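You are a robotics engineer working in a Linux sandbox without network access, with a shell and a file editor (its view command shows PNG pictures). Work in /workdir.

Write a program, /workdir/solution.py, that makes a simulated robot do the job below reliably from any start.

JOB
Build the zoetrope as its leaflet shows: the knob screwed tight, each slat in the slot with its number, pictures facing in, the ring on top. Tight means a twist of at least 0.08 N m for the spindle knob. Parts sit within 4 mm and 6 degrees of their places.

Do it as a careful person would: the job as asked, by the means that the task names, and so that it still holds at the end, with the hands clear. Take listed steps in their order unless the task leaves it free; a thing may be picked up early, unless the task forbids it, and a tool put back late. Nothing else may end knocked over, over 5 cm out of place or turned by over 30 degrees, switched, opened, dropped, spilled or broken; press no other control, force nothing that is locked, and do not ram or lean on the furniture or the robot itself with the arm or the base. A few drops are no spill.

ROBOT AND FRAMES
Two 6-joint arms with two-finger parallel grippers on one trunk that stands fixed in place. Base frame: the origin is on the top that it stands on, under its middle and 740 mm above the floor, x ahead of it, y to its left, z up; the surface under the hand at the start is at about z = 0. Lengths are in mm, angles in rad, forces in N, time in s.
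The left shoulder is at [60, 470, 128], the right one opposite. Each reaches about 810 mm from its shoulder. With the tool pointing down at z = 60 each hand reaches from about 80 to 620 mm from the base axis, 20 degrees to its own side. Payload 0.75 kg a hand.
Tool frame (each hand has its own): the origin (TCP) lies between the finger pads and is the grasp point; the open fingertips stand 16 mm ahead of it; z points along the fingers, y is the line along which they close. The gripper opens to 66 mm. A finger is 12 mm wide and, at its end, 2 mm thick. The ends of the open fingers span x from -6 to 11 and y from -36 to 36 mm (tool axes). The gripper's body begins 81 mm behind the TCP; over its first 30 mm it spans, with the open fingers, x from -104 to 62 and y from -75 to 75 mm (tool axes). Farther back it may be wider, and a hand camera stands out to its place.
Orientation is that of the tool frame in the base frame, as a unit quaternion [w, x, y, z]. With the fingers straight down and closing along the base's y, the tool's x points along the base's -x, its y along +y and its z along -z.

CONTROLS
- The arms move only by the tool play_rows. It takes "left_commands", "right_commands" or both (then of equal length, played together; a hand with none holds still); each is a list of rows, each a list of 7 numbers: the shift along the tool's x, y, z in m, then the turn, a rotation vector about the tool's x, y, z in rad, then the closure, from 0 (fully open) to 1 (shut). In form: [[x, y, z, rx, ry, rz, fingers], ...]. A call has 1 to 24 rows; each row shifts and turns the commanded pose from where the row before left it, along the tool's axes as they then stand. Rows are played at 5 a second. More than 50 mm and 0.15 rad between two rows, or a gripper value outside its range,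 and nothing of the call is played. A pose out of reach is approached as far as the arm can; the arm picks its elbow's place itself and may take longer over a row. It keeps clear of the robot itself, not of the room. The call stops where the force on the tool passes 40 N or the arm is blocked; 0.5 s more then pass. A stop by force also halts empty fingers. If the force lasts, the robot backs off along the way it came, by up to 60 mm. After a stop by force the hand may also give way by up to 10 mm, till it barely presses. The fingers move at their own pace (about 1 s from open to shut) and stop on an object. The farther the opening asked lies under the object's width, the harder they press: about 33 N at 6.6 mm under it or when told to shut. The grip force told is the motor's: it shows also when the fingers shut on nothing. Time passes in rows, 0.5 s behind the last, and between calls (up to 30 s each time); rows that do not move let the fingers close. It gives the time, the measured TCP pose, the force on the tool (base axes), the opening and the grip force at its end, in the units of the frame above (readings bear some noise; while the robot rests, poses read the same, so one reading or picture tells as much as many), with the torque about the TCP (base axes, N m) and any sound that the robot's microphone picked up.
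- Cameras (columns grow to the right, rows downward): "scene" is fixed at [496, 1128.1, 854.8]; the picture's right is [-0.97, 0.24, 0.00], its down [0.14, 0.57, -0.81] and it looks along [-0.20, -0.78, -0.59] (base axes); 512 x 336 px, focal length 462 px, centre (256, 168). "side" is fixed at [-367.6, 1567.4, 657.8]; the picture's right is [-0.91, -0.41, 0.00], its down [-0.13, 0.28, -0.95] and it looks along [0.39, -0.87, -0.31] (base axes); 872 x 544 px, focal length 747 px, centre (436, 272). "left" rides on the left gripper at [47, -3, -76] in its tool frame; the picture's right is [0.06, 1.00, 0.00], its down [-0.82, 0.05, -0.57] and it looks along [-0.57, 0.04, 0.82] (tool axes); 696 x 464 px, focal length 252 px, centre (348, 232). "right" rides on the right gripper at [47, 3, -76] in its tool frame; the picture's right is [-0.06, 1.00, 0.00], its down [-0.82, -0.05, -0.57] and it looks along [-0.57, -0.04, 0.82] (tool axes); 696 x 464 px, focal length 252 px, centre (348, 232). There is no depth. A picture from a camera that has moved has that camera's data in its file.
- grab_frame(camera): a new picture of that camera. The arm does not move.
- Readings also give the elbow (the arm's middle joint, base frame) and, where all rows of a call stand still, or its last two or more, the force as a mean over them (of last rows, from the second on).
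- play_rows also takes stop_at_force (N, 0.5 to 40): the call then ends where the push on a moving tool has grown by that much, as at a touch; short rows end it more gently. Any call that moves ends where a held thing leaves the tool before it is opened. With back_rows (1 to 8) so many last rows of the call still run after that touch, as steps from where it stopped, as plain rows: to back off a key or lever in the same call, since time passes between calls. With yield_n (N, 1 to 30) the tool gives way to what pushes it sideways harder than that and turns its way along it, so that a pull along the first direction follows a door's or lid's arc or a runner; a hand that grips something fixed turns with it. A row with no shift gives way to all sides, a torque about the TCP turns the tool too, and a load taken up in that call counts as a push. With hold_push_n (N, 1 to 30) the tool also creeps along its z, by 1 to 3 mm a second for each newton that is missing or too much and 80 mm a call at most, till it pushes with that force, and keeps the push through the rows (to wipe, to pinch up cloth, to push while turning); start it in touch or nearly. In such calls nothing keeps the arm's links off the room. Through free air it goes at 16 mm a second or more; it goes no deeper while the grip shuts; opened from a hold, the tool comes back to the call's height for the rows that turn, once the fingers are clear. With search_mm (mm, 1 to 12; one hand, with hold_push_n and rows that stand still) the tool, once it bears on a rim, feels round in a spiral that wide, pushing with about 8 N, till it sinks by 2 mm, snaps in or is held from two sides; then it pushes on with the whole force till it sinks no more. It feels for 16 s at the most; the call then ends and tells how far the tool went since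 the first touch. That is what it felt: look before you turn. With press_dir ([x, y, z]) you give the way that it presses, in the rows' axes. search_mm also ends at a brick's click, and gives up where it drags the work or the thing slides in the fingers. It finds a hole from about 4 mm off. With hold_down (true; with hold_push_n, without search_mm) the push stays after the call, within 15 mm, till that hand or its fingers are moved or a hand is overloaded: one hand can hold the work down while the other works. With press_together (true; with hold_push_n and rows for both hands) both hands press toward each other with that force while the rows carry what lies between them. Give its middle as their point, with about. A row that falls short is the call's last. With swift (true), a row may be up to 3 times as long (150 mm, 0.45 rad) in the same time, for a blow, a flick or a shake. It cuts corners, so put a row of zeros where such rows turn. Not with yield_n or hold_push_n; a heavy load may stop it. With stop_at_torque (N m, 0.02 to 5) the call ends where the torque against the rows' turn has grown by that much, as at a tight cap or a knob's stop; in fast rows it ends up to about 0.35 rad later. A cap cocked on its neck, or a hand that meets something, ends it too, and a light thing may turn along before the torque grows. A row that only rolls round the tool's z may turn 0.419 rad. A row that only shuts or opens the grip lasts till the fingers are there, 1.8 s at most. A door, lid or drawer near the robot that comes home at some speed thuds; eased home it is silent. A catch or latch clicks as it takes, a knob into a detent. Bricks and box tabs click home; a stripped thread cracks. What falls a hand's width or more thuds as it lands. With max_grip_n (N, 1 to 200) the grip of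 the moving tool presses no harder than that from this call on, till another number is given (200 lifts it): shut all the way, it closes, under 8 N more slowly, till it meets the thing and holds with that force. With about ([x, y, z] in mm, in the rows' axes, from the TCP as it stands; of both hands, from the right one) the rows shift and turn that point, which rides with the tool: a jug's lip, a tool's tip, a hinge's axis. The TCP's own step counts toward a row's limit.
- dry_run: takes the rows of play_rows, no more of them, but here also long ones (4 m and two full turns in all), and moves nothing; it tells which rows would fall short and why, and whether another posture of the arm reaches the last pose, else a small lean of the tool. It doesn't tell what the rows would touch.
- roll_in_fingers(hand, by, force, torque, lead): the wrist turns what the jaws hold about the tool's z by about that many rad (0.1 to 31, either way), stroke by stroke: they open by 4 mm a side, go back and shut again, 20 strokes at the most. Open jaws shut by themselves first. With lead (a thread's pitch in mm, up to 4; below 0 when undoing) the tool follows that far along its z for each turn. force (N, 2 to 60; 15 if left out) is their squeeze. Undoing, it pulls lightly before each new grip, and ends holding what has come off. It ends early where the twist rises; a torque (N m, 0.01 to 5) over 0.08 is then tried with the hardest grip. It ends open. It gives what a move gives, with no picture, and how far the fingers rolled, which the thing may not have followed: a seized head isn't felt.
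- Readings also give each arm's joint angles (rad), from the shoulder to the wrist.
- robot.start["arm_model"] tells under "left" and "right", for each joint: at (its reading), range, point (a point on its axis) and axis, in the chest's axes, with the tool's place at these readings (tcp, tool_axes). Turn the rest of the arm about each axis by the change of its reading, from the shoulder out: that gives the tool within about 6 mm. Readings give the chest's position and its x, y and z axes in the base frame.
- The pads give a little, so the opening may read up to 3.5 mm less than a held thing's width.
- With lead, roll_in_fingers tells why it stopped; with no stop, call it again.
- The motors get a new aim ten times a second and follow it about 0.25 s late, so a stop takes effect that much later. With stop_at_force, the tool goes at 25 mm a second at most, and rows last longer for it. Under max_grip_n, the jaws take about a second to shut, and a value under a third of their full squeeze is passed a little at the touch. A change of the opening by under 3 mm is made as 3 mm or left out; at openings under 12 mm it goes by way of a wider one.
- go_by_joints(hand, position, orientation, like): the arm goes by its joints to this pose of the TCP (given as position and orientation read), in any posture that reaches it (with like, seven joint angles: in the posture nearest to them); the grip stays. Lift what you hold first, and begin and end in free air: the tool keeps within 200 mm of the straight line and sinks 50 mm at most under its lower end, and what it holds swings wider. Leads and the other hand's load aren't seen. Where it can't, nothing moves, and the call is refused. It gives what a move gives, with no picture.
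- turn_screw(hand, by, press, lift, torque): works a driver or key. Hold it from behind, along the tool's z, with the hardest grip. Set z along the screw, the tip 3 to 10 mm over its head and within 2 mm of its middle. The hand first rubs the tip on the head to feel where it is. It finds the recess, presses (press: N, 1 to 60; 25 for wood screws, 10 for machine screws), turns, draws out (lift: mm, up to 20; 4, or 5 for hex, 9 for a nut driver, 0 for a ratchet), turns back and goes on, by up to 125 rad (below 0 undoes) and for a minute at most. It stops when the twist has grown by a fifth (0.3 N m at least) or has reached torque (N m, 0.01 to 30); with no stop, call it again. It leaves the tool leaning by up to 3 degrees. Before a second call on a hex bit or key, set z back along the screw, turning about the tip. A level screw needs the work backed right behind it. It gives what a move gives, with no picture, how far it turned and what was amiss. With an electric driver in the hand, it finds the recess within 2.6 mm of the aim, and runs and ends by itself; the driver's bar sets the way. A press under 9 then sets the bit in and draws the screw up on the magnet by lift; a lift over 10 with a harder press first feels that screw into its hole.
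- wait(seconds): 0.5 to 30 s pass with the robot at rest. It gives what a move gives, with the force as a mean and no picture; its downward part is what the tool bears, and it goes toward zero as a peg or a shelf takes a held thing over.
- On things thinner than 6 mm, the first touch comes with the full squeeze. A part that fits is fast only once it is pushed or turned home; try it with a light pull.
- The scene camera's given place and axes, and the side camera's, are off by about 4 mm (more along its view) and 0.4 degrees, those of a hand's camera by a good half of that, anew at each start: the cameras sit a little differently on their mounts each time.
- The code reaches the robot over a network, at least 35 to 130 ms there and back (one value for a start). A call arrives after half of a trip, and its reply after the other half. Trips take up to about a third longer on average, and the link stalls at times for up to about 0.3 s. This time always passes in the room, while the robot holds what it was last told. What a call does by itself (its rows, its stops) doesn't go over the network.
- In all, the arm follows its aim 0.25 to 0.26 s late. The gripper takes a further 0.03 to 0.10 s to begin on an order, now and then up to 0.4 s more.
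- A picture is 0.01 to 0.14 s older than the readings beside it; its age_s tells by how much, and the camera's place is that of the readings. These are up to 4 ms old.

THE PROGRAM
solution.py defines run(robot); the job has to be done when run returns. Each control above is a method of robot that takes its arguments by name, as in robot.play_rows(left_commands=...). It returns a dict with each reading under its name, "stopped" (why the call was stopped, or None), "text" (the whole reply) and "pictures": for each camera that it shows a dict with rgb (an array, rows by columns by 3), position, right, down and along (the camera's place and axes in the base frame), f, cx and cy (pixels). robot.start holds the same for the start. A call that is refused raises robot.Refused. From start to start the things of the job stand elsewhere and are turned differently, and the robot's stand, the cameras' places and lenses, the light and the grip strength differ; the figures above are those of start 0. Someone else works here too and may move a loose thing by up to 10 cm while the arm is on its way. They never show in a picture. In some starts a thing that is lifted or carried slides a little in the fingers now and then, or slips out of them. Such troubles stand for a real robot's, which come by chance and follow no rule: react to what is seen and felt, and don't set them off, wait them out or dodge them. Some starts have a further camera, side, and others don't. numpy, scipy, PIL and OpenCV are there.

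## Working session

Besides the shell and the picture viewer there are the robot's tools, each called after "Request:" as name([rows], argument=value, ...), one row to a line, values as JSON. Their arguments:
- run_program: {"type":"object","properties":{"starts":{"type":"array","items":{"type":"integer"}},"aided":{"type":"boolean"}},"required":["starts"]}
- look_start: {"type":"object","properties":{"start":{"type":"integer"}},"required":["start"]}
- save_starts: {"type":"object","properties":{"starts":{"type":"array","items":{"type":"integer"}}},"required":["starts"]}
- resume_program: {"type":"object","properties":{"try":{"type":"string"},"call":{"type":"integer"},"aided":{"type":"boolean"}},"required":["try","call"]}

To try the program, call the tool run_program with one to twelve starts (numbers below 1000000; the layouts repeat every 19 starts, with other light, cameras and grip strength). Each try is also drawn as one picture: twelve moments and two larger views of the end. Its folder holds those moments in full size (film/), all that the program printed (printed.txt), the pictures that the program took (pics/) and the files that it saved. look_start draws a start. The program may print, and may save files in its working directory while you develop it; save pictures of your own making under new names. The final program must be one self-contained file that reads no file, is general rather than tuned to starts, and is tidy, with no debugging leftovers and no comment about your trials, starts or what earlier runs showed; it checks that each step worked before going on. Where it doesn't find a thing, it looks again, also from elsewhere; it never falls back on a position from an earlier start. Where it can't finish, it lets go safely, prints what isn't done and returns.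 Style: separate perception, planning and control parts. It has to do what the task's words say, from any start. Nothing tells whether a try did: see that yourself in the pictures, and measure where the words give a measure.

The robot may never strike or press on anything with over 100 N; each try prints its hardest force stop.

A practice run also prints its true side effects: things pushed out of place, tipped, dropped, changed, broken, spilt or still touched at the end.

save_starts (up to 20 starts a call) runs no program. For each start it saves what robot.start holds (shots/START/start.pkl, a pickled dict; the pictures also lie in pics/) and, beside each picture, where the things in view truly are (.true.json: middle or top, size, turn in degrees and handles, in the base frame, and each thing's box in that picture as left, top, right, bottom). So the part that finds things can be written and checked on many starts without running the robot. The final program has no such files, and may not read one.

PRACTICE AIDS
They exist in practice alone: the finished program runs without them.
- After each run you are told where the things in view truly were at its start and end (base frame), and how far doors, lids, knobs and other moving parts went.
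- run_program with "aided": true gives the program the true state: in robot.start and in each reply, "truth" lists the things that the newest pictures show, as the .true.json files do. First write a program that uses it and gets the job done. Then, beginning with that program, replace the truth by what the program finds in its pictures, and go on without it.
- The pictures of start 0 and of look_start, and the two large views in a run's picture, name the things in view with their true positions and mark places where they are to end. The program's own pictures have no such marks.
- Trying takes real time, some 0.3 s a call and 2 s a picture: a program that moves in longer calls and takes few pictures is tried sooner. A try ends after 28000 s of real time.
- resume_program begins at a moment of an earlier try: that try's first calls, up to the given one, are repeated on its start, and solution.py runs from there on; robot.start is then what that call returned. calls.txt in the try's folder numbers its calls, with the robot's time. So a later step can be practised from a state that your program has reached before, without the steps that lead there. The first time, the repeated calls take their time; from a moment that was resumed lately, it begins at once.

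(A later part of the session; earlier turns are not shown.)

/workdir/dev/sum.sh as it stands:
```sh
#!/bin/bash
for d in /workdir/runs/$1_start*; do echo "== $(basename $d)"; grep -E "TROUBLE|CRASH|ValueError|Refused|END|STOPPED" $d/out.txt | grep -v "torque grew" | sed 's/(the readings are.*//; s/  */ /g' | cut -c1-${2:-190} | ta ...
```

Request:
run_program(starts=[109,113,114,117,121,124,125,129,131,116,122,123], aided=true)

```text
start 109: the program ran to its end; ended at 1033 s after 649 calls; force stops 0; side effects: none; picture: runs/037_start109/film.png
truly, at the start (base frame, mm): zoetrope foot middle [237.0, 59.0, 47.0], turned -105.0 degrees; brass bearing middle [123.0, 290.0, 6.0], turned 29.0 degrees; slotted disc middle [261.0, 269.0, 22.0], turned -90.0 degrees; white spacer middle [109.0, 345.0, 6.0], turned -127.0 degrees; picture slat middle [395.0, -256.0, 52.0], turned -89.0 degrees; picture slat middle [411.0, 366.0, 52.0], turned -90.0 degrees; picture slat middle [398.0, -418.0, 52.0], turned -89.0 degrees; picture slat middle [411.0, 204.0, 52.0], turned -90.0 degrees; picture slat middle [411.0, 474.0, 52.0], turned -90.0 degrees; picture slat middle [394.0, -202.0, 52.0], turned -89.0 degrees; picture slat middle [411.0, 312.0, 52.0], turned -90.0 degrees; picture slat middle [397.0, -364.0, 52.0], turned -89.0 degrees; picture slat middle [411.0, 420.0, 52.0], turned -90.0 degrees; picture slat middle [393.0, -148.0, 52.0], turned -89.0 degrees; picture slat middle [396.0, -310.0, 52.0], turned -89.0 degrees; picture slat middle [411.0, 258.0, 52.0], turned -90.0 degrees
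truly, at the end (base frame, mm): zoetrope foot middle [236.0, -4.0, 47.0], turned -110.0 degrees; brass bearing middle [236.0, -4.0, 42.0], turned 31.0 degrees; slotted disc middle [236.0, -4.0, 61.0], turned 88.0 degrees; white spacer middle [236.0, -4.0, 80.0], turned 30.0 degrees; picture slat middle [180.0, 32.0, 95.0], turned 58.0 degrees; picture slat middle [204.0, 57.0, 95.0], turned 28.0 degrees; picture slat middle [239.0, 64.0, 95.0], turned -2.0 degrees; picture slat middle [272.0, 54.0, 95.0], turned -32.0 degrees; picture slat middle [297.0, 28.0, 95.0], turned -62.0 degrees; picture slat middle [304.0, -6.0, 95.0], turned -92.0 degrees; picture slat middle [294.0, -40.0, 95.0], turned -122.0 degrees; picture slat middle [268.0, -63.0, 95.0], turned -152.0 degrees; picture slat middle [234.0, -70.0, 95.0], turned 178.0 degrees; picture slat middle [201.0, -60.0, 95.0], turned 148.0 degrees; picture slat middle [178.0, -35.0, 95.0], turned 118.0 degrees; picture slat middle [168.0, -1.0, 95.0], turned 88.0 degrees
The zoetrope is built.

start 113: the program ran to its end; ended at 544 s after 356 calls; force stops 0; side effects: none; picture: runs/037_start113/film.png
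truly, at the start (base frame, mm): zoetrope foot middle [360.0, 9.0, 47.0], turned -111.0 degrees; brass bearing middle [472.0, 192.0, 15.0], turned -107.0 degrees; slotted disc middle [244.0, 388.0, 21.0], turned -154.0 degrees; white spacer middle [388.0, 129.0, 6.0], turned 0.0 degrees; picture slat middle [489.0, -231.0, 52.0], turned -91.0 degrees; picture slat middle [506.0, 371.0, 52.0], turned -90.0 degrees; picture slat middle [487.0, -393.0, 52.0], turned -91.0 degrees; picture slat middle [506.0, 209.0, 52.0], turned -90.0 degrees; picture slat middle [507.0, 479.0, 52.0], turned -90.0 degrees; picture slat middle [490.0, -177.0, 52.0], turned -91.0 degrees; picture slat middle [506.0, 317.0, 52.0], turned -90.0 degrees; picture slat middle [487.0, -339.0, 52.0], turned -91.0 degrees; picture slat middle [506.0, 425.0, 52.0], turned -90.0 degrees; picture slat middle [490.0, -123.0, 52.0], turned -91.0 degrees; picture slat middle [488.0, -285.0, 52.0], turned -91.0 degrees; picture slat middle [506.0, 263.0, 52.0], turned -90.0 degrees
truly, at the end (base frame, mm): zoetrope foot middle [228.0, -3.0, 47.0], turned -95.0 degrees; brass bearing middle [474.0, 191.0, 15.0], turned -107.0 degrees; slotted disc middle [245.0, 386.0, 21.0], turned -154.0 degrees; white spacer middle [388.0, 129.0, 6.0], turned 0.0 degrees; picture slat middle [489.0, -231.0, 52.0], turned -91.0 degrees; picture slat middle [507.0, 370.0, 52.0], turned -90.0 degrees; picture slat middle [487.0, -393.0, 52.0], turned -91.0 degrees; picture slat middle [507.0, 208.0, 52.0], turned -90.0 degrees; picture slat middle [507.0, 478.0, 52.0], turned -90.0 degrees; picture slat middle [490.0, -177.0, 52.0], turned -91.0 degrees; picture slat middle [507.0, 316.0, 52.0], turned -90.0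 degrees; picture slat middle [487.0, -339.0, 52.0], turned -91.0 degrees; picture slat middle [507.0, 424.0, 52.0], turned -90.0 degrees; picture slat middle [490.0, -123.0, 52.0], turned -91.0 degrees; picture slat middle [488.0, -285.0, 52.0], turned -91.0 degrees; picture slat middle [507.0, 262.0, 52.0], turned -90.0 degrees
Stopped: the bearing could not be taken. Not done: bearing, disc, spacer, knob, slat 1, slat 2, slat 3, slat 4, slat 5, slat 6, slat 7, slat 8, slat 9, slat 10, slat 11, slat 12, ring.

start 114: the program ran to its end; ended at 994 s after 678 calls; force stops 0; side effects: none; picture: runs/037_start114/film.png
truly, at the start (base frame, mm): zoetrope foot middle [236.0, 46.0, 47.0], turned -91.0 degrees; brass bearing middle [360.0, 229.0, 15.0], turned 140.0 degrees; slotted disc middle [153.0, 249.0, 22.0], turned 136.0 degrees; white spacer middle [376.0, 77.0, 6.0], turned -6.0 degrees; picture slat middle [396.0, -218.0, 52.0], turned -89.0 degrees; picture slat middle [411.0, 366.0, 52.0], turned -90.0 degrees; picture slat middle [400.0, -380.0, 52.0], turned -89.0 degrees; picture slat middle [411.0, 204.0, 52.0], turned -90.0 degrees; picture slat middle [411.0, 474.0, 52.0], turned -90.0 degrees; picture slat middle [395.0, -164.0, 52.0], turned -89.0 degrees; picture slat middle [411.0, 312.0, 52.0], turned -90.0 degrees; picture slat middle [399.0, -326.0, 52.0], turned -89.0 degrees; picture slat middle [411.0, 420.0, 52.0], turned -90.0 degrees; picture slat middle [394.0, -110.0, 52.0], turned -89.0 degrees; picture slat middle [398.0, -272.0, 52.0], turned -89.0 degrees; picture slat middle [411.0, 258.0, 52.0], turned -90.0 degrees
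truly, at the end (base frame, mm): zoetrope foot middle [230.0, 16.0, 47.0], turned -92.0 degrees; brass bearing middle [230.0, 16.0, 42.0], turned 133.0 degrees; slotted disc middle [230.0, 16.0, 61.0], turned 102.0 degrees; white spacer middle [230.0, 16.0, 80.0], turned -178.0 degrees; picture slat middle [167.0, 37.0, 95.0], turned 72.0 degrees; picture slat middle [185.0, 66.0, 95.0], turned 42.0 degrees; picture slat middle [216.0, 83.0, 95.0], turned 12.0 degrees; picture slat middle [251.0, 80.0, 95.0], turned -18.0 degrees; picture slat middle [281.0, 61.0, 95.0], turned -48.0 degrees; picture slat middle [297.0, 30.0, 95.0], turned -78.0 degrees; picture slat middle [295.0, -5.0, 95.0], turned -108.0 degrees; picture slat middle [274.0, -33.0, 95.0], turned -138.0 degrees; picture slat middle [244.0, -49.0, 95.0], turned -168.0 degrees; picture slat middle [210.0, -47.0, 95.0], turned 162.0 degrees; picture slat middle [181.0, -28.0, 95.0], turned 132.0 degrees; picture slat middle [164.0, 2.0, 95.0], turned 102.0 degrees
The zoetrope is built.

start 117: the program ran to its end; ended at 984 s after 629 calls; force stops 0; side effects: none; picture: runs/037_start117/film.png
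truly, at the start (base frame, mm): zoetrope foot middle [240.0, 34.0, 47.0], turned -98.0 degrees; brass bearing middle [500.0, 504.0, 6.0], turned 149.0 degrees; slotted disc middle [137.0, 232.0, 20.0], turned 20.0 degrees; white spacer middle [227.0, 457.0, 15.0], turned -41.0 degrees; picture slat middle [397.0, -253.0, 52.0], turned -88.0 degrees; picture slat middle [411.0, 366.0, 52.0], turned -90.0 degrees; picture slat middle [403.0, -415.0, 52.0], turned -88.0 degrees; picture slat middle [411.0, 204.0, 52.0], turned -90.0 degrees; picture slat middle [411.0, 474.0, 52.0], turned -90.0 degrees; picture slat middle [395.0, -199.0, 52.0], turned -88.0 degrees; picture slat middle [411.0, 312.0, 52.0], turned -90.0 degrees; picture slat middle [401.0, -361.0, 52.0], turned -88.0 degrees; picture slat middle [411.0, 420.0, 52.0], turned -90.0 degrees; picture slat middle [393.0, -145.0, 52.0], turned -88.0 degrees; picture slat middle [399.0, -307.0, 52.0], turned -88.0 degrees; picture slat middle [411.0, 258.0, 52.0], turned -90.0 degrees
truly, at the end (base frame, mm): zoetrope foot middle [228.0, -2.0, 47.0], turned -108.0 degrees; brass bearing middle [228.0, -2.0, 42.0], turned 119.0 degrees; slotted disc middle [228.0, -2.0, 61.0], turned 90.0 degrees; white spacer middle [228.0, -2.0, 80.0], turned 180.0 degrees; picture slat middle [170.0, 32.0, 95.0], turned 60.0 degrees; picture slat middle [195.0, 56.0, 95.0], turned 30.0 degrees; picture slat middle [228.0, 66.0, 95.0], turned 0.0 degrees; picture slat middle [262.0, 57.0, 95.0], turned -30.0 degrees; picture slat middle [286.0, 32.0, 95.0], turned -60.0 degrees; picture slat middle [295.0, -2.0, 95.0], turned -90.0 degrees; picture slat middle [286.0, -36.0, 95.0], turned -120.0 degrees; picture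 slat middle [262.0, -61.0, 95.0], turned -150.0 degrees; picture slat middle [228.0, -68.0, 95.0], turned 180.0 degrees; picture slat middle [194.0, -60.0, 95.0], turned 150.0 degrees; picture slat middle [170.0, -35.0, 95.0], turned 120.0 degrees; picture slat middle [161.0, -2.0, 95.0], turned 90.0 degrees
The zoetrope is built.

start 121: the program ran to its end; ended at 1023 s after 645 calls; force stops 0; side effects: none; picture: runs/037_start121/film.png
truly, at the start (base frame, mm): zoetrope foot middle [336.0, 25.0, 47.0], turned -82.0 degrees; brass bearing middle [292.0, 445.0, 15.0], turned -152.0 degrees; slotted disc middle [330.0, 267.0, 22.0], turned -89.0 degrees; white spacer middle [205.0, 411.0, 9.0], turned 89.0 degrees; picture slat middle [511.0, -244.0, 52.0], turned -90.0 degrees; picture slat middle [479.0, 367.0, 52.0], turned -89.0 degrees; picture slat middle [511.0, -406.0, 52.0], turned -90.0 degrees; picture slat middle [481.0, 205.0, 52.0], turned -89.0 degrees; picture slat middle [477.0, 474.0, 52.0], turned -89.0 degrees; picture slat middle [511.0, -190.0, 52.0], turned -90.0 degrees; picture slat middle [479.0, 313.0, 52.0], turned -89.0 degrees; picture slat middle [511.0, -352.0, 52.0], turned -90.0 degrees; picture slat middle [478.0, 420.0, 52.0], turned -89.0 degrees; picture slat middle [511.0, -136.0, 52.0], turned -90.0 degrees; picture slat middle [511.0, -298.0, 52.0], turned -90.0 degrees; picture slat middle [480.0, 259.0, 52.0], turned -89.0 degrees
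truly, at the end (base frame, mm): zoetrope foot middle [285.0, -6.0, 47.0], turned -85.0 degrees; brass bearing middle [285.0, -6.0, 42.0], turned -153.0 degrees; slotted disc middle [285.0, -6.0, 61.0], turned 88.0 degrees; white spacer middle [285.0, -6.0, 80.0], turned 78.0 degrees; picture slat middle [228.0, 30.0, 95.0], turned 58.0 degrees; picture slat middle [253.0, 54.0, 95.0], turned 28.0 degrees; picture slat middle [288.0, 62.0, 95.0], turned -2.0 degrees; picture slat middle [321.0, 52.0, 95.0], turned -32.0 degrees; picture slat middle [345.0, 26.0, 95.0], turned -62.0 degrees; picture slat middle [353.0, -8.0, 95.0], turned -92.0 degrees; picture slat middle [342.0, -41.0, 95.0], turned -122.0 degrees; picture slat middle [316.0, -64.0, 95.0], turned -152.0 degrees; picture slat middle [283.0, -72.0, 95.0], turned 178.0 degrees; picture slat middle [250.0, -62.0, 95.0], turned 148.0 degrees; picture slat middle [225.0, -38.0, 95.0], turned 118.0 degrees; picture slat middle [217.0, -4.0, 95.0], turned 88.0 degrees
The zoetrope is built.

start 124: the program ran to its end; ended at 964 s after 632 calls; force stops 0; side effects: none; picture: runs/037_start124/film.png
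truly, at the start (base frame, mm): zoetrope foot middle [356.0, 34.0, 47.0], turned -95.0 degrees; brass bearing middle [268.0, 149.0, 6.0], turned -151.0 degrees; slotted disc middle [271.0, 302.0, 22.0], turned 101.0 degrees; white spacer middle [314.0, 183.0, 15.0], turned -47.0 degrees; picture slat middle [486.0, -228.0, 52.0], turned -84.0 degrees; picture slat middle [511.0, 366.0, 52.0], turned -90.0 degrees; picture slat middle [502.0, -389.0, 52.0], turned -84.0 degrees; picture slat middle [511.0, 204.0, 52.0], turned -90.0 degrees; picture slat middle [511.0, 474.0, 52.0], turned -90.0 degrees; picture slat middle [480.0, -174.0, 52.0], turned -84.0 degrees; picture slat middle [511.0, 312.0, 52.0], turned -90.0 degrees; picture slat middle [496.0, -335.0, 52.0], turned -84.0 degrees; picture slat middle [511.0, 420.0, 52.0], turned -90.0 degrees; picture slat middle [475.0, -120.0, 52.0], turned -84.0 degrees; picture slat middle [491.0, -281.0, 52.0], turned -84.0 degrees; picture slat middle [511.0, 258.0, 52.0], turned -90.0 degrees
truly, at the end (base frame, mm): zoetrope foot middle [230.0, -3.0, 47.0], turned -88.0 degrees; brass bearing middle [230.0, -3.0, 42.0], turned -107.0 degrees; slotted disc middle [230.0, -3.0, 61.0], turned 90.0 degrees; white spacer middle [230.0, -3.0, 80.0], turned -136.0 degrees; picture slat middle [172.0, 32.0, 95.0], turned 60.0 degrees; picture slat middle [197.0, 56.0, 95.0], turned 30.0 degrees; picture slat middle [231.0, 65.0, 95.0], turned -1.0 degrees; picture slat middle [264.0, 54.0, 95.0], turned -30.0 degrees; picture slat middle [289.0, 31.0, 95.0], turned -60.0 degrees; picture slat middle [298.0, -3.0, 95.0], turned -90.0 degrees; picture slat middle [289.0, -37.0, 95.0], turned -120.0 degrees; picture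 slat middle [264.0, -62.0, 95.0], turned -150.0 degrees; picture slat middle [229.0, -69.0, 95.0], turned 180.0 degrees; picture slat middle [196.0, -60.0, 95.0], turned 150.0 degrees; picture slat middle [171.0, -36.0, 95.0], turned 120.0 degrees; picture slat middle [163.0, -2.0, 95.0], turned 90.0 degrees
The zoetrope is built.

start 125: the program ran to its end; ended at 942 s after 584 calls; force stops 0; side effects: none; picture: runs/037_start125/film.png
truly, at the start (base frame, mm): zoetrope foot middle [215.0, 48.0, 47.0], turned -97.0 degrees; brass bearing middle [313.0, 499.0, 15.0], turned 102.0 degrees; slotted disc middle [261.0, 269.0, 22.0], turned -90.0 degrees; white spacer middle [27.0, 148.0, 6.0], turned -9.0 degrees; picture slat middle [388.0, -255.0, 52.0], turned -94.0 degrees; picture slat middle [411.0, 366.0, 52.0], turned -90.0 degrees; picture slat middle [377.0, -416.0, 52.0], turned -94.0 degrees; picture slat middle [411.0, 204.0, 52.0], turned -90.0 degrees; picture slat middle [411.0, 474.0, 52.0], turned -90.0 degrees; picture slat middle [391.0, -201.0, 52.0], turned -94.0 degrees; picture slat middle [411.0, 312.0, 52.0], turned -90.0 degrees; picture slat middle [380.0, -362.0, 52.0], turned -94.0 degrees; picture slat middle [411.0, 420.0, 52.0], turned -90.0 degrees; picture slat middle [395.0, -147.0, 52.0], turned -94.0 degrees; picture slat middle [384.0, -308.0, 52.0], turned -94.0 degrees; picture slat middle [411.0, 258.0, 52.0], turned -90.0 degrees
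truly, at the end (base frame, mm): zoetrope foot middle [237.0, 0.0, 47.0], turned -97.0 degrees; brass bearing middle [237.0, 0.0, 42.0], turned 130.0 degrees; slotted disc middle [237.0, 0.0, 61.0], turned 89.0 degrees; white spacer middle [237.0, 0.0, 80.0], turned -91.0 degrees; picture slat middle [180.0, 34.0, 95.0], turned 59.0 degrees; picture slat middle [204.0, 59.0, 95.0], turned 29.0 degrees; picture slat middle [238.0, 68.0, 95.0], turned -1.0 degrees; picture slat middle [271.0, 57.0, 95.0], turned -31.0 degrees; picture slat middle [297.0, 33.0, 95.0], turned -61.0 degrees; picture slat middle [304.0, -1.0, 95.0], turned -91.0 degrees; picture slat middle [294.0, -34.0, 95.0], turned -121.0 degrees; picture slat middle [270.0, -58.0, 95.0], turned -151.0 degrees; picture slat middle [236.0, -67.0, 95.0], turned 179.0 degrees; picture slat middle [203.0, -57.0, 95.0], turned 149.0 degrees; picture slat middle [179.0, -32.0, 95.0], turned 119.0 degrees; picture slat middle [170.0, 2.0, 95.0], turned 89.0 degrees
The zoetrope is built.

start 129: the program ran to its end; ended at 1129 s after 700 calls; force stops 0; side effects: none; picture: runs/037_start129/film.png
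truly, at the start (base frame, mm): zoetrope foot middle [314.0, 6.0, 47.0], turned -118.0 degrees; brass bearing middle [428.0, 229.0, 15.0], turned -141.0 degrees; slotted disc middle [242.0, 399.0, 22.0], turned 92.0 degrees; white spacer middle [632.0, 456.0, 6.0], turned -130.0 degrees; picture slat middle [506.0, -249.0, 52.0], turned -92.0 degrees; picture slat middle [480.0, 352.0, 52.0], turned -96.0 degrees; picture slat middle [500.0, -411.0, 52.0], turned -92.0 degrees; picture slat middle [463.0, 191.0, 52.0], turned -96.0 degrees; picture slat middle [491.0, 460.0, 52.0], turned -96.0 degrees; picture slat middle [508.0, -196.0, 52.0], turned -92.0 degrees; picture slat middle [474.0, 298.0, 52.0], turned -96.0 degrees; picture slat middle [502.0, -357.0, 52.0], turned -92.0 degrees; picture slat middle [485.0, 406.0, 52.0], turned -96.0 degrees; picture slat middle [510.0, -142.0, 52.0], turned -92.0 degrees; picture slat middle [504.0, -303.0, 52.0], turned -92.0 degrees; picture slat middle [469.0, 245.0, 52.0], turned -96.0 degrees
truly, at the end (base frame, mm): zoetrope foot middle [227.0, 3.0, 47.0], turned -121.0 degrees; brass bearing middle [227.0, 3.0, 42.0], turned 18.0 degrees; slotted disc middle [227.0, 3.0, 61.0], turned 91.0 degrees; white spacer middle [227.0, 3.0, 80.0], turned 136.0 degrees; picture slat middle [168.0, 36.0, 95.0], turned 61.0 degrees; picture slat middle [192.0, 61.0, 95.0], turned 31.0 degrees; picture slat middle [225.0, 71.0, 95.0], turned 1.0 degrees; picture slat middle [260.0, 63.0, 95.0], turned -29.0 degrees; picture slat middle [285.0, 38.0, 95.0], turned -59.0 degrees; picture slat middle [294.0, 5.0, 95.0], turned -89.0 degrees; picture slat middle [286.0, -29.0, 95.0], turned -119.0 degrees; picture slat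 middle [261.0, -54.0, 95.0], turned -149.0 degrees; picture slat middle [228.0, -64.0, 95.0], turned -179.0 degrees; picture slat middle [195.0, -55.0, 95.0], turned 151.0 degrees; picture slat middle [170.0, -32.0, 95.0], turned 121.0 degrees; picture slat middle [160.0, 2.0, 95.0], turned 91.0 degrees
The zoetrope is built.

start 131: the program ran to its end; ended at 1098 s after 692 calls; force stops 0; side effects: none; picture: runs/037_start131/film.png
truly, at the start (base frame, mm): zoetrope foot middle [335.0, 10.0, 47.0], turned -98.0 degrees; brass bearing middle [360.0, 519.0, 6.0], turned -85.0 degrees; slotted disc middle [265.0, 235.0, 22.0], turned -171.0 degrees; white spacer middle [191.0, 411.0, 6.0], turned 121.0 degrees; picture slat middle [501.0, -251.0, 52.0], turned -94.0 degrees; picture slat middle [511.0, 366.0, 52.0], turned -90.0 degrees; picture slat middle [490.0, -413.0, 52.0], turned -94.0 degrees; picture slat middle [511.0, 204.0, 52.0], turned -90.0 degrees; picture slat middle [511.0, 474.0, 52.0], turned -90.0 degrees; picture slat middle [504.0, -198.0, 52.0], turned -94.0 degrees; picture slat middle [511.0, 312.0, 52.0], turned -90.0 degrees; picture slat middle [494.0, -359.0, 52.0], turned -94.0 degrees; picture slat middle [511.0, 420.0, 52.0], turned -90.0 degrees; picture slat middle [508.0, -144.0, 52.0], turned -94.0 degrees; picture slat middle [497.0, -305.0, 52.0], turned -94.0 degrees; picture slat middle [511.0, 258.0, 52.0], turned -90.0 degrees
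truly, at the end (base frame, mm): zoetrope foot middle [232.0, -1.0, 47.0], turned -96.0 degrees; brass bearing middle [232.0, -1.0, 42.0], turned 128.0 degrees; slotted disc middle [232.0, -1.0, 61.0], turned 90.0 degrees; white spacer middle [232.0, -1.0, 80.0], turned -26.0 degrees; picture slat middle [175.0, 32.0, 95.0], turned 60.0 degrees; picture slat middle [199.0, 56.0, 95.0], turned 30.0 degrees; picture slat middle [232.0, 65.0, 95.0], turned 0.0 degrees; picture slat middle [265.0, 56.0, 95.0], turned -30.0 degrees; picture slat middle [290.0, 32.0, 95.0], turned -60.0 degrees; picture slat middle [298.0, -1.0, 95.0], turned -90.0 degrees; picture slat middle [291.0, -34.0, 95.0], turned -120.0 degrees; picture slat middle [266.0, -60.0, 95.0], turned -150.0 degrees; picture slat middle [232.0, -69.0, 95.0], turned -180.0 degrees; picture slat middle [198.0, -60.0, 95.0], turned 150.0 degrees; picture slat middle [175.0, -35.0, 95.0], turned 120.0 degrees; picture slat middle [166.0, -1.0, 95.0], turned 90.0 degrees
The zoetrope is built.

start 116: the program ran to its end; ended at 1129 s after 703 calls; force stops 0; side effects: none; picture: runs/037_start116/film.png
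truly, at the start (base frame, mm): zoetrope foot middle [324.0, 34.0, 47.0], turned -92.0 degrees; brass bearing middle [198.0, 327.0, 6.0], turned 94.0 degrees; slotted disc middle [228.0, 208.0, 21.0], turned 83.0 degrees; white spacer middle [208.0, 412.0, 9.0], turned 89.0 degrees; picture slat middle [498.0, -254.0, 52.0], turned -89.0 degrees; picture slat middle [484.0, 373.0, 52.0], turned -85.0 degrees; picture slat middle [499.0, -416.0, 52.0], turned -89.0 degrees; picture slat middle [498.0, 211.0, 52.0], turned -85.0 degrees; picture slat middle [475.0, 480.0, 52.0], turned -85.0 degrees; picture slat middle [498.0, -200.0, 52.0], turned -89.0 degrees; picture slat middle [489.0, 319.0, 52.0], turned -85.0 degrees; picture slat middle [499.0, -362.0, 52.0], turned -89.0 degrees; picture slat middle [480.0, 427.0, 52.0], turned -85.0 degrees; picture slat middle [497.0, -146.0, 52.0], turned -89.0 degrees; picture slat middle [498.0, -308.0, 52.0], turned -89.0 degrees; picture slat middle [494.0, 265.0, 52.0], turned -85.0 degrees
truly, at the end (base frame, mm): zoetrope foot middle [231.0, -2.0, 47.0], turned -90.0 degrees; brass bearing middle [231.0, -2.0, 42.0], turned 74.0 degrees; slotted disc middle [231.0, -2.0, 61.0], turned 88.0 degrees; white spacer middle [231.0, -2.0, 80.0], turned 72.0 degrees; picture slat middle [175.0, 34.0, 95.0], turned 58.0 degrees; picture slat middle [200.0, 58.0, 95.0], turned 28.0 degrees; picture slat middle [234.0, 66.0, 95.0], turned -2.0 degrees; picture slat middle [268.0, 56.0, 95.0], turned -32.0 degrees; picture slat middle [291.0, 30.0, 95.0], turned -62.0 degrees; picture slat middle [299.0, -4.0, 95.0], turned -92.0 degrees; picture slat middle [289.0, -38.0, 95.0], turned -122.0 degrees; picture slat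 middle [263.0, -62.0, 95.0], turned -152.0 degrees; picture slat middle [229.0, -68.0, 95.0], turned 178.0 degrees; picture slat middle [196.0, -58.0, 95.0], turned 148.0 degrees; picture slat middle [173.0, -33.0, 95.0], turned 118.0 degrees; picture slat middle [163.0, 1.0, 95.0], turned 88.0 degrees
The zoetrope is built.

start 122: the program ran to its end; ended at 951 s after 595 calls; force stops 0; side effects: none; picture: runs/037_start122/film.png
truly, at the start (base frame, mm): zoetrope foot middle [216.0, 34.0, 47.0], turned -98.0 degrees; brass bearing middle [512.0, 482.0, 6.0], turned -78.0 degrees; slotted disc middle [246.0, 247.0, 22.0], turned -90.0 degrees; white spacer middle [319.0, 112.0, 6.0], turned 116.0 degrees; picture slat middle [401.0, -260.0, 52.0], turned -90.0 degrees; picture slat middle [397.0, 343.0, 52.0], turned -90.0 degrees; picture slat middle [400.0, -422.0, 52.0], turned -90.0 degrees; picture slat middle [396.0, 181.0, 52.0], turned -90.0 degrees; picture slat middle [398.0, 451.0, 52.0], turned -90.0 degrees; picture slat middle [401.0, -206.0, 52.0], turned -90.0 degrees; picture slat middle [397.0, 289.0, 52.0], turned -90.0 degrees; picture slat middle [400.0, -368.0, 52.0], turned -90.0 degrees; picture slat middle [397.0, 397.0, 52.0], turned -90.0 degrees; picture slat middle [401.0, -152.0, 52.0], turned -90.0 degrees; picture slat middle [400.0, -314.0, 52.0], turned -90.0 degrees; picture slat middle [396.0, 235.0, 52.0], turned -90.0 degrees
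truly, at the end (base frame, mm): zoetrope foot middle [226.0, -1.0, 47.0], turned -110.0 degrees; brass bearing middle [226.0, -1.0, 42.0], turned -105.0 degrees; slotted disc middle [226.0, -1.0, 61.0], turned 89.0 degrees; white spacer middle [226.0, -1.0, 80.0], turned -1.0 degrees; picture slat middle [167.0, 33.0, 95.0], turned 59.0 degrees; picture slat middle [192.0, 59.0, 95.0], turned 29.0 degrees; picture slat middle [227.0, 67.0, 95.0], turned -1.0 degrees; picture slat middle [260.0, 57.0, 95.0], turned -31.0 degrees; picture slat middle [285.0, 32.0, 95.0], turned -61.0 degrees; picture slat middle [294.0, -2.0, 95.0], turned -91.0 degrees; picture slat middle [284.0, -36.0, 95.0], turned -121.0 degrees; picture slat middle [258.0, -59.0, 95.0], turned -151.0 degrees; picture slat middle [225.0, -68.0, 95.0], turned 179.0 degrees; picture slat middle [192.0, -58.0, 95.0], turned 149.0 degrees; picture slat middle [167.0, -34.0, 95.0], turned 119.0 degrees; picture slat middle [158.0, 0.0, 95.0], turned 90.0 degrees
The zoetrope is built.

start 123: the program ran to its end; ended at 1393 s after 869 calls; force stops 0; side effects: none; picture: runs/037_start123/film.png
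truly, at the start (base frame, mm): zoetrope foot middle [350.0, 39.0, 47.0], turned -77.0 degrees; slotted disc middle [249.0, 420.0, 21.0], turned 11.0 degrees; white spacer middle [701.0, 278.0, 6.0], turned 79.0 degrees; picture slat middle [497.0, -230.0, 52.0], turned -86.0 degrees; picture slat middle [511.0, 366.0, 52.0], turned -90.0 degrees; picture slat middle [508.0, -391.0, 52.0], turned -86.0 degrees; picture slat middle [511.0, 204.0, 52.0], turned -90.0 degrees; picture slat middle [511.0, 474.0, 52.0], turned -90.0 degrees; picture slat middle [494.0, -176.0, 52.0], turned -86.0 degrees; picture slat middle [511.0, 312.0, 52.0], turned -90.0 degrees; picture slat middle [504.0, -337.0, 52.0], turned -86.0 degrees; picture slat middle [511.0, 420.0, 52.0], turned -90.0 degrees; picture slat middle [491.0, -122.0, 52.0], turned -86.0 degrees; picture slat middle [501.0, -284.0, 52.0], turned -86.0 degrees; picture slat middle [511.0, 258.0, 52.0], turned -90.0 degrees; top ring middle [320.0, -173.0, 17.0], turned -106.0 degrees
truly, at the end (base frame, mm): zoetrope foot middle [231.0, -5.0, 47.0], turned -74.0 degrees; slotted disc middle [231.0, -5.0, 61.0], turned 89.0 degrees; white spacer middle [231.0, -5.0, 80.0], turned 89.0 degrees; picture slat middle [173.0, 29.0, 95.0], turned 59.0 degrees; picture slat middle [198.0, 54.0, 95.0], turned 29.0 degrees; picture slat middle [232.0, 63.0, 95.0], turned -1.0 degrees; picture slat middle [266.0, 53.0, 95.0], turned -31.0 degrees; picture slat middle [290.0, 28.0, 95.0], turned -61.0 degrees; picture slat middle [298.0, -6.0, 95.0], turned -91.0 degrees; picture slat middle [288.0, -40.0, 95.0], turned -121.0 degrees; picture slat middle [264.0, -65.0, 95.0], turned -151.0 degrees; picture slat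 middle [229.0, -73.0, 95.0], turned 179.0 degrees; picture slat middle [196.0, -62.0, 95.0], turned 149.0 degrees; picture slat middle [172.0, -37.0, 95.0], turned 119.0 degrees; picture slat middle [163.0, -4.0, 95.0], turned 89.0 degrees; top ring middle [230.0, -5.0, 132.0], turned -121.0 degrees
The zoetrope is built.
```

```bash
cd /workdir; dev/sum.sh 037; cat runs/037_start113/out.txt | cut -c1-220 | tail -120
```

```text
== 037_start109
 649 1033 END ['foot', 'bearing', 'disc', 'spacer', 'knob', 1, 2, 3, 4, 5, 6, 7, 8, 9, 10, 11, 12, 'ring'] cpu 63
== 037_start113
 179 282 TROUBLE pick the bearing could not be taken
 270 418 TROUBLE pick the bearing could not be taken
 355 540 TROUBLE pick the bearing could not be taken
 356 544 END ['foot'] cpu 48
== 037_start114
 645 947 STOPPED stopped in row 5 (right hand): the held thing left the tool; the commanded pose is now the measured one
 645 947 TROUBLE lay_ring the right hand was stopped on its way
 647 951 TROUBLE lay_ring the ring slipped out of the hand
 678 994 END ['foot', 'bearing', 'disc', 'spacer', 'knob', 1, 2, 3, 4, 5, 6, 7, 8, 9, 10, 11, 12, 'ring'] cpu 62
== 037_start116
 703 1129 END ['foot', 'bearing', 'disc', 'spacer', 'knob', 1, 2, 3, 4, 5, 6, 7, 8, 9, 10, 11, 12, 'ring'] cpu 92
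== 037_start117
 629 984 END ['foot', 'bearing', 'disc', 'spacer', 'knob', 1, 2, 3, 4, 5, 6, 7, 8, 9, 10, 11, 12, 'ring'] cpu 65
== 037_start121
 645 1023 END ['foot', 'bearing', 'disc', 'spacer', 'knob', 1, 2, 3, 4, 5, 6, 7, 8, 9, 10, 11, 12, 'ring'] cpu 61
== 037_start122
 595 951 END ['foot', 'bearing', 'disc', 'spacer', 'knob', 1, 2, 3, 4, 5, 6, 7, 8, 9, 10, 11, 12, 'ring'] cpu 64
== 037_start123
 174 286 TROUBLE find the bearing is nowhere to be seen
 869 1393 END ['foot', 'bearing', 'disc', 'spacer', 'knob', 1, 2, 3, 4, 5, 6, 7, 8, 9, 10, 11, 12, 'ring'] cpu 107
== 037_start124
 632 964 END ['foot', 'bearing', 'disc', 'spacer', 'knob', 1, 2, 3, 4, 5, 6, 7, 8, 9, 10, 11, 12, 'ring'] cpu 73
== 037_start125
 584 942 END ['foot', 'bearing', 'disc', 'spacer', 'knob', 1, 2, 3, 4, 5, 6, 7, 8, 9, 10, 11, 12, 'ring'] cpu 62
== 037_start129
 700 1129 END ['foot', 'bearing', 'disc', 'spacer', 'knob', 1, 2, 3, 4, 5, 6, 7, 8, 9, 10, 11, 12, 'ring'] cpu 75
== 037_start131
 667 1060 TROUBLE check_seat the ring does not sit in its place
 692 1098 END ['foot', 'bearing', 'disc', 'spacer', 'knob', 1, 2, 3, 4, 5, 6, 7, 8, 9, 10, 11, 12, 'ring'] cpu 73
 141   226    refit v42 bearing -> True fit(0.84,65) d[ 0.  -0.1 -0.  -0.9  0.7 -0. ] est [477.4 199.6  14.8] ^0.1>-0 true [473.0, 192.0, 15.0] ^0>-107.0
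 148   235    close_on L -> False gap 47.8 off [ 0.5  0.8  0.2 -0.7  0.4 35.6]
 148   235    find bearing
 151   240     candidates  -> ([478.5 199.5   9. ],[465.  184.5   0. ],[493.5 186.    0. ],[456.  202.5   9. ],[499.5 207.    9. ])
 151   240     likeliest v43 bearing -> (0.85,[478.5 198.9   8.7]^0.2>-0)
 151   240     recognise bearing [477.4 199.6   8.8] -> v43 est [478.5 198.9  14.7] ^0.2>-0 true [473.0, 192.0, 15.0] ^0>-107.0
 151   240    choose_grip bearing -> (L,[-3.  -1.8 17.5]^180.0>30,48.00) tool [475.5 197.1  26.2]^0.2>-150
 155   249    refit v44 bearing -> True fit(0.78,61) d[-0.1  0.1  0.  -1.8  0.4  0.4] est [476.7 199.3  15.2] ^0.1>0 true [473.0, 192.0, 15.0] ^0>-107.0
 162   258    close_on L -> False gap 47.8 off [ 0.6  1.   0.5 -0.5 -1.2 37.4]
 162   258    find bearing
 166   267     candidates  -> ([477.  199.5   9. ],[492. 186.   0.],[463.5 184.5   0. ],[498. 207.   9.],[460.5 214.5   9. ])
 166   267     likeliest v45 bearing -> (0.90,[478.5 198.9   8.8]^0.1>-0)
 166   267     recognise bearing [476.6 199.3   9.2] -> v45 est [478.5 198.9  14.8] ^0.1>-0 true [473.0, 192.0, 15.0] ^0>-107.0
 166   267    choose_grip bearing -> (L,[-1.2 -0.  19.4]^160.0>-180,48.00) tool [477.4 198.9  28.2]^19.9>0
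 169   271    refit v46 bearing -> True fit(0.75,65) d[-0.1 -0.3  0.   0.4  0.6 -0.3] est [478.9 199.6  14.5] ^0.2>0 true [473.0, 192.0, 15.0] ^0>-107.0
 176   279    close_on L -> False gap 47.8 off [ 0.4 -0.   0.1  4.5 -3.1 39.9]
 176   279    find bearing
 179   282     candidates  -> ([477.  199.5   9. ],[492. 186.   0.],[463.5 184.5   0. ],[498. 207.   9.],[454.5 202.5   9. ])
 179   282     likeliest v47 bearing -> (0.86,[478.7 199.1   8.7]^0.2>-0)
 179   282     recognise bearing [478.9 199.5   8.5] -> v47 est [478.7 199.1  14.7] ^0.2>-0 true [473.0, 192.0, 15.0] ^0>-107.0
 179   282    TROUBLE pick the bearing could not be taken
 179   282  EXC Trouble('the bearing could not be taken') [('mount', 2833), ('mount', 2657), ('slip_on', 2368), ('pick_upright', 2274), ('pick', 2231), ('take_hold', 2224)]
 179   282  slip_on bearing
 179   282   bring_foot_near 
 179   282    way_to_better_site  -> ()
 179   282   pick bearing
 179   282    choose_grip bearing -> (L,[-1.1 -0.3 19.4]^160.0>-165,48.00) tool [477.7 198.8  28.1]^19.8>15
 182   287    refit v48 bearing -> True fit(0.87,76) d[ 0.1 -0.3 -0.   0.2  0.4 -0.2] est [478.9 199.5  14.5] ^0.2>-0 true [473.0, 192.0, 15.0] ^0>-107.0
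 190   296    close_on L -> False gap 47.8 off [ 1.2 -0.5 -0.7  0.1  0.6 38. ]
 190   296    find bearing
 193   300     candidates  -> ([478.5 199.5   9. ],[463.5 186.    0. ],[493.5 186.    0. ],[462.  214.5   9. ],[499.5 207.    9. ])
 193   300     likeliest v49 bearing -> (0.84,[478.9 198.9   8.7]^0.2>-0)
 193   300     recognise bearing [478.9 199.5   8.5] -> v49 est [478.9 198.9  14.7] ^0.2>-0 true [473.0, 191.0, 15.0] ^0>-107.0
 193   300    choose_grip bearing -> (L,[-1.1  0.3 19.4]^160.0>165,38.00) tool [477.8 199.2  28.2]^19.8>-15
 196   303    refit v50 bearing -> True fit(0.86,75) d[ 0.1  0.2 -0.   0.3  0.1 -0.3] est [479.2 199.   14.4] ^0.4>0 true [473.0, 191.0, 15.0] ^0>-107.0
 203   312    close_on L -> False gap 37.8 off [ 0.5  0.2 -0.2  1.8 -1.5 38.1]
 203   312    find bearing
 206   315     candidates  -> ([478.5 199.5   9. ],[465.  184.5   0. ],[493.5 186.    0. ],[456.  202.5   9. ],[499.5 207.    9. ])
 206   315     likeliest v51 bearing -> (0.84,[479.1 199.    8.8]^0.2>-0)
 206   315     recognise bearing [479.1 199.    8.4] -> v51 est [479.1 199.   14.8] ^0.2>-0 true [473.0, 191.0, 15.0] ^0>-107.0
 206   315    choose_grip bearing -> (L,[-7.5 -2.  17. ]^160.0>15,48.00) tool [471.6 197.   25.8]^20.1>-165
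 210   324    refit v52 bearing -> True fit(0.83,40) d[-0.1 -0.  -0.  -1.3  0.5 -0.1] est [477.8 199.5  14.7] ^0.1>-0 true [473.0, 191.0, 15.0] ^0>-107.0
 217   333    close_on L -> False gap 47.8 off [ 1.3  0.2 -1.4  1.1 -2.2 38.8]
 217   333    find bearing
 221   341     candidates  -> ([478.5 199.5   9. ],[465.  184.5   0. ],[493.5 186.    0. ],[456.  202.5   9. ],[499.5 207.    9. ])
 221   341     likeliest v53 bearing -> (0.83,[479.1 198.6   8.7]^0.2>-0)
 221   341     recognise bearing [477.8 199.5   8.7] -> v53 est [479.1 198.6  14.7] ^0.2>-0 true [473.0, 191.0, 15.0] ^0>-107.0
 221   341    choose_grip bearing -> (L,[-7.7  0.  17. ]^160.0>0,48.00) tool [471.4 198.6  25.7]^19.9>180
 225   351    refit v54 bearing -> True fit(0.84,43) d[ 0.   0.1  0.  -0.9  0.5  0.6] est [478.2 199.1  15.2] ^0.2>0 true [473.0, 191.0, 15.0] ^0>-107.0
 235   362    close_on L -> False gap 47.8 off [ 0.4 -0.6 -0.7  2.9 -1.8 42.5]
 235   362    find bearing
 239   371     candidates  -> ([478.5 199.5   9. ],[465.  184.5   0. ],[492.  184.5   0. ],[456.  202.5   9. ],[501.  202.5   9. ])
 239   371     likeliest v55 bearing -> (0.87,[479.1 198.8   8.8]^0.1>0)
 239   371     recognise bearing [478.2 199.2   9.2] -> v55 est [479.1 198.8  14.8] ^0.1>0 true [473.0, 191.0, 15.0] ^0>-107.0
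 239   371    choose_grip bearing -> (L,[-3.4 -0.9 17.5]^180.0>15,48.00) tool [475.7 197.9  26.3]^0.1>-165
 243   381    refit v56 bearing -> True fit(0.62,49) d[-0.1  0.2  0.  -1.8  0.6  0.6] est [477.3 199.4  15.4] ^0.2>0 true [473.0, 191.0, 15.0] ^0>-107.0
 252   392    close_on L -> False gap 47.8 off [ 0.   0.3  0.2  0.2 -0.  39.8]
 252   392    find bearing
 256   400     candidates  -> ([478.5 199.5   9. ],[493.5 186.    0. ],[465.  184.5   0. ],[456.  202.5   9. ],[499.5 207.    9. ])
 256   400     likeliest v57 bearing -> (0.84,[479.1 198.6   8.8]^0.3>-0)
 256   400     recognise bearing [477.3 199.4   9.4] -> v57 est [479.1 198.6  14.8] ^0.3>-0 true [473.0, 191.0, 15.0] ^0>-107.0
 256   400    choose_grip bearing -> (L,[-3.8 -1.  19.6]^148.0>-165,48.00) tool [475.2 197.6  28.4]^32.3>15
 259   405    refit v58 bearing -> True fit(0.84,73) d[-0.1  0.2 -0.   1.3  0.7  0.1] est [480.4 199.3  14.9] ^0.1>-0 true [473.0, 191.0, 15.0] ^0>-107.0
 267   415    close_on L -> False gap 47.8 off [ 2.1 -0.8 -1.9  3.9 -2.6 40.3]
 267   415    find bearing
 270   418     candidates  -> ([478.5 199.5   9. ],[465.  184.5   0. ],[492.  184.5   0. ],[456.  202.5   9. ],[501.  202.5   9. ])
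 270   418     likeliest v59 bearing -> (0.82,[479.3 198.8   8.7]^0.1>-0)
 270   418     recognise bearing [480.4 199.3   8.9] -> v59 est [479.3 198.8  14.7] ^0.1>-0 true [474.0, 191.0, 15.0] ^0>-107.0
 270   418    TROUBLE pick the bearing could not be taken
 270   418  EXC Trouble('the bearing could not be taken') [('mount', 2833), ('mount', 2657), ('slip_on', 2368), ('pick_upright', 2274), ('pick', 2231), ('take_hold', 2224)]
 270   418  slip_on bearing
 270   418   bring_foot_near 
 270   418    way_to_better_site  -> ()
 270   418   pick bearing
 270   418    choose_grip bearing -> (L,[-9.5 -2.5 15.9]^148.0>15,48.00) tool [469.8 196.3  24.5]^32.1>-165
 274   428    refit v60 bearing -> True fit(0.95,61) d[ 0.1 -0.1 -0.  -0.7  0.   2.1] est [478.6 198.9  16.7] ^0.3>-0 true [474.0, 191.0, 15.0] ^0>-107.0
 283   438    close_on L -> False gap 47.8 off [ 1.4 -0.3 -1.1  1.8 -0.4 44.6]
 283   438    find bearing
 287   446     candidates  -> ([478.5 199.5   9. ],[493.5 186.    0. ],[465.  184.5   0. ],[462.  214.5   9. ],[499.5 207.    9. ])
 287   446     likeliest v61 bearing -> (0.86,[479.5 198.9   8.8]^0.5>-0)
 287   446     recognise bearing [478.6 198.9  10.7] -> v61 est [479.4 198.9  14.8] ^0.5>-0 true [474.0, 191.0, 15.0] ^0>-107.0
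 287   446    choose_grip bearing -> (L,[-3.9  0.  19.6]^148.0>-180,48.00) tool [475.4 198.8  28.3]^32.4>-0
 290   451    refit v62 bearing -> True fit(0.81,71) d[ 0.  -0.3 -0.   1.  -0.2 -0.3] est [480.4 198.7  14.5] ^0.8>-0 true [474.0, 191.0, 15.0] ^0>-107.0
 297   459    close_on L -> False gap 47.8 off [ 2.  -1.  -2.3  4.6 -3.4 40.4]
 297   459    find bearing
 300   462     candidates  -> ([478.5 199.5   9. ],[493.5 186.    0. ],[465.  184.5   0. ],[499.5 207.    9. ],[462.  214.5   9. ])
 300   462     likeliest v63 bearing -> (0.84,[479.6 198.6   8.8]^0.1>0)
 300   462     recognise bearing [480.5 198.7   8.5] -> v63 est [479.5 198.6  14.8] ^0.1>0 true [474.0, 191.0, 15.0] ^0>-107.0
 300   462    choose_grip bearing -> (L,[-9.9  0.  15.9]^148.0>-0,48.00) tool [469.7 198.6  24.6]^32.0>180
 304   472    refit v64 bearing -> True fit(0.95,61) d[ 0.  -0.1 -0.  -1.2 -0.   2. ] est [478.4 198.6  16.7] ^0.2>-0 true [474.0, 191.0, 15.0] ^0>-107.0
 311   480    close_on L -> False gap 47.8 off [ 0.4 -0.8 -1.2  2.4 -2.8 43.4]
 311   480    find bearing
 315   489     candidates  -> ([478.5 199.5   9. ],[465.  184.5   0. ],[492.  184.5   0. ],[456.  202.5   9. ],[501.  202.5   9. ])
 315   489     likeliest v65 bearing -> (0.79,[479.3 198.8   8.7]^0.2>0)
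 315   489     recognise bearing [478.4 198.6  10.7] -> v65 est [479.3 198.7  14.7] ^0.2>0 true [474.0, 191.0, 15.0] ^0>-107.0
 315   489    choose_grip bearing -> (L,[-3.8  1.  19.6]^148.0>165,38.00) tool [475.5 199.7  28.3]^31.9>-15
 318   493    refit v66 bearing -> True fit(0.80,70) d[-0.1 -0.1 -0.   1.4 -0.6 -0.1] est [480.7 198.2  14.6] ^0.1>-0 true [474.0, 191.0, 15.0] ^0>-107.0
 326   503    close_on L -> False gap 37.8 off [ 1.6 -1.3 -3.   5.1 -3.9 41.2]
 326   503    find bearing
 329   505     candidates  -> ([478.5 199.5   9. ],[465.  184.5   0. ],[492.  184.5   0. ],[456.  202.5   9. ],[501.  202.5   9. ])
 329   505     likeliest v67 bearing -> (0.86,[479.4 198.8   8.8]^0.2>0)
 329   505     recognise bearing [480.7 198.2   8.6] -> v67 est [479.4 198.8  14.8] ^0.2>0 true [474.0, 191.0, 15.0] ^0>-107.0
 329   505    choose_grip bearing -> (L,[ 3.4  0.9 17.5]^180.0>-165,48.00) tool [482.8 199.7  26.3]^0.2>15
 332   510    refit v68 bearing -> True fit(0.88,69) d[-0.  -0.  -0.  -0.6  0.7 -0.8] est [478.8 199.5  14. ] ^0.2>-0 true [474.0, 191.0, 15.0] ^0>-107.0
 339   519    close_on L -> False gap 47.8 off [ 0.5  0.8  0.  -1.2  0.1 33.4]
 339   519    find bearing
 342   523     candidates  -> ([478.5 199.5   9. ],[493.5 186.    0. ],[465.  184.5   0. ],[456.  202.5   9. ],[499.5 207.    9. ])
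 342   523     likeliest v69 bearing -> (0.83,[480.  198.7   8.7]^0.2>0)
 342   523     recognise bearing [478.8 199.5   8. ] -> v69 est [480.  198.7  14.7] ^0.2>0 true [474.0, 191.0, 15.0] ^0>-107.0
 342   523    choose_grip bearing -> (L,[-6.3 -1.7 18.9]^136.0>-165,48.00) tool [473.7 196.9  27.6]^43.9>15
 345   528    refit v70 bearing -> True fit(0.88,79) d[-0.4  0.7  0.   1.5  0.5 -0.1] est [481.6 199.2  14.6] ^0.8>-0 true [474.0, 191.0, 15.0] ^0>-107.0
 352   537    close_on L -> False gap 47.8 off [ 1.8  0.  -2.   2.7 -2.5 45.4]
 352   537    find bearing
 355   540     candidates  -> ([480.  199.5   9. ],[466.5 184.5   0. ],[493.5 184.5   0. ],[457.5 202.5   9. ],[502.5 202.5   9. ])
 355   540     likeliest v71 bearing -> (0.86,[480.2 198.6   8.7]^0.1>-0)
 355   540     recognise bearing [481.5 199.2   8.6] -> v71 est [480.2 198.6  14.7] ^0.1>-0 true [474.0, 191.0, 15.0] ^0>-107.0
 355   540    TROUBLE pick the bearing could not be taken
 355   540  EXC Trouble('the bearing could not be taken') [('mount', 2833), ('mount', 2657), ('slip_on', 2368), ('pick_upright', 2274), ('pick', 2231), ('take_hold', 2224)]
 356   544  KEPT end
 356   544  END ['foot'] cpu 48
```

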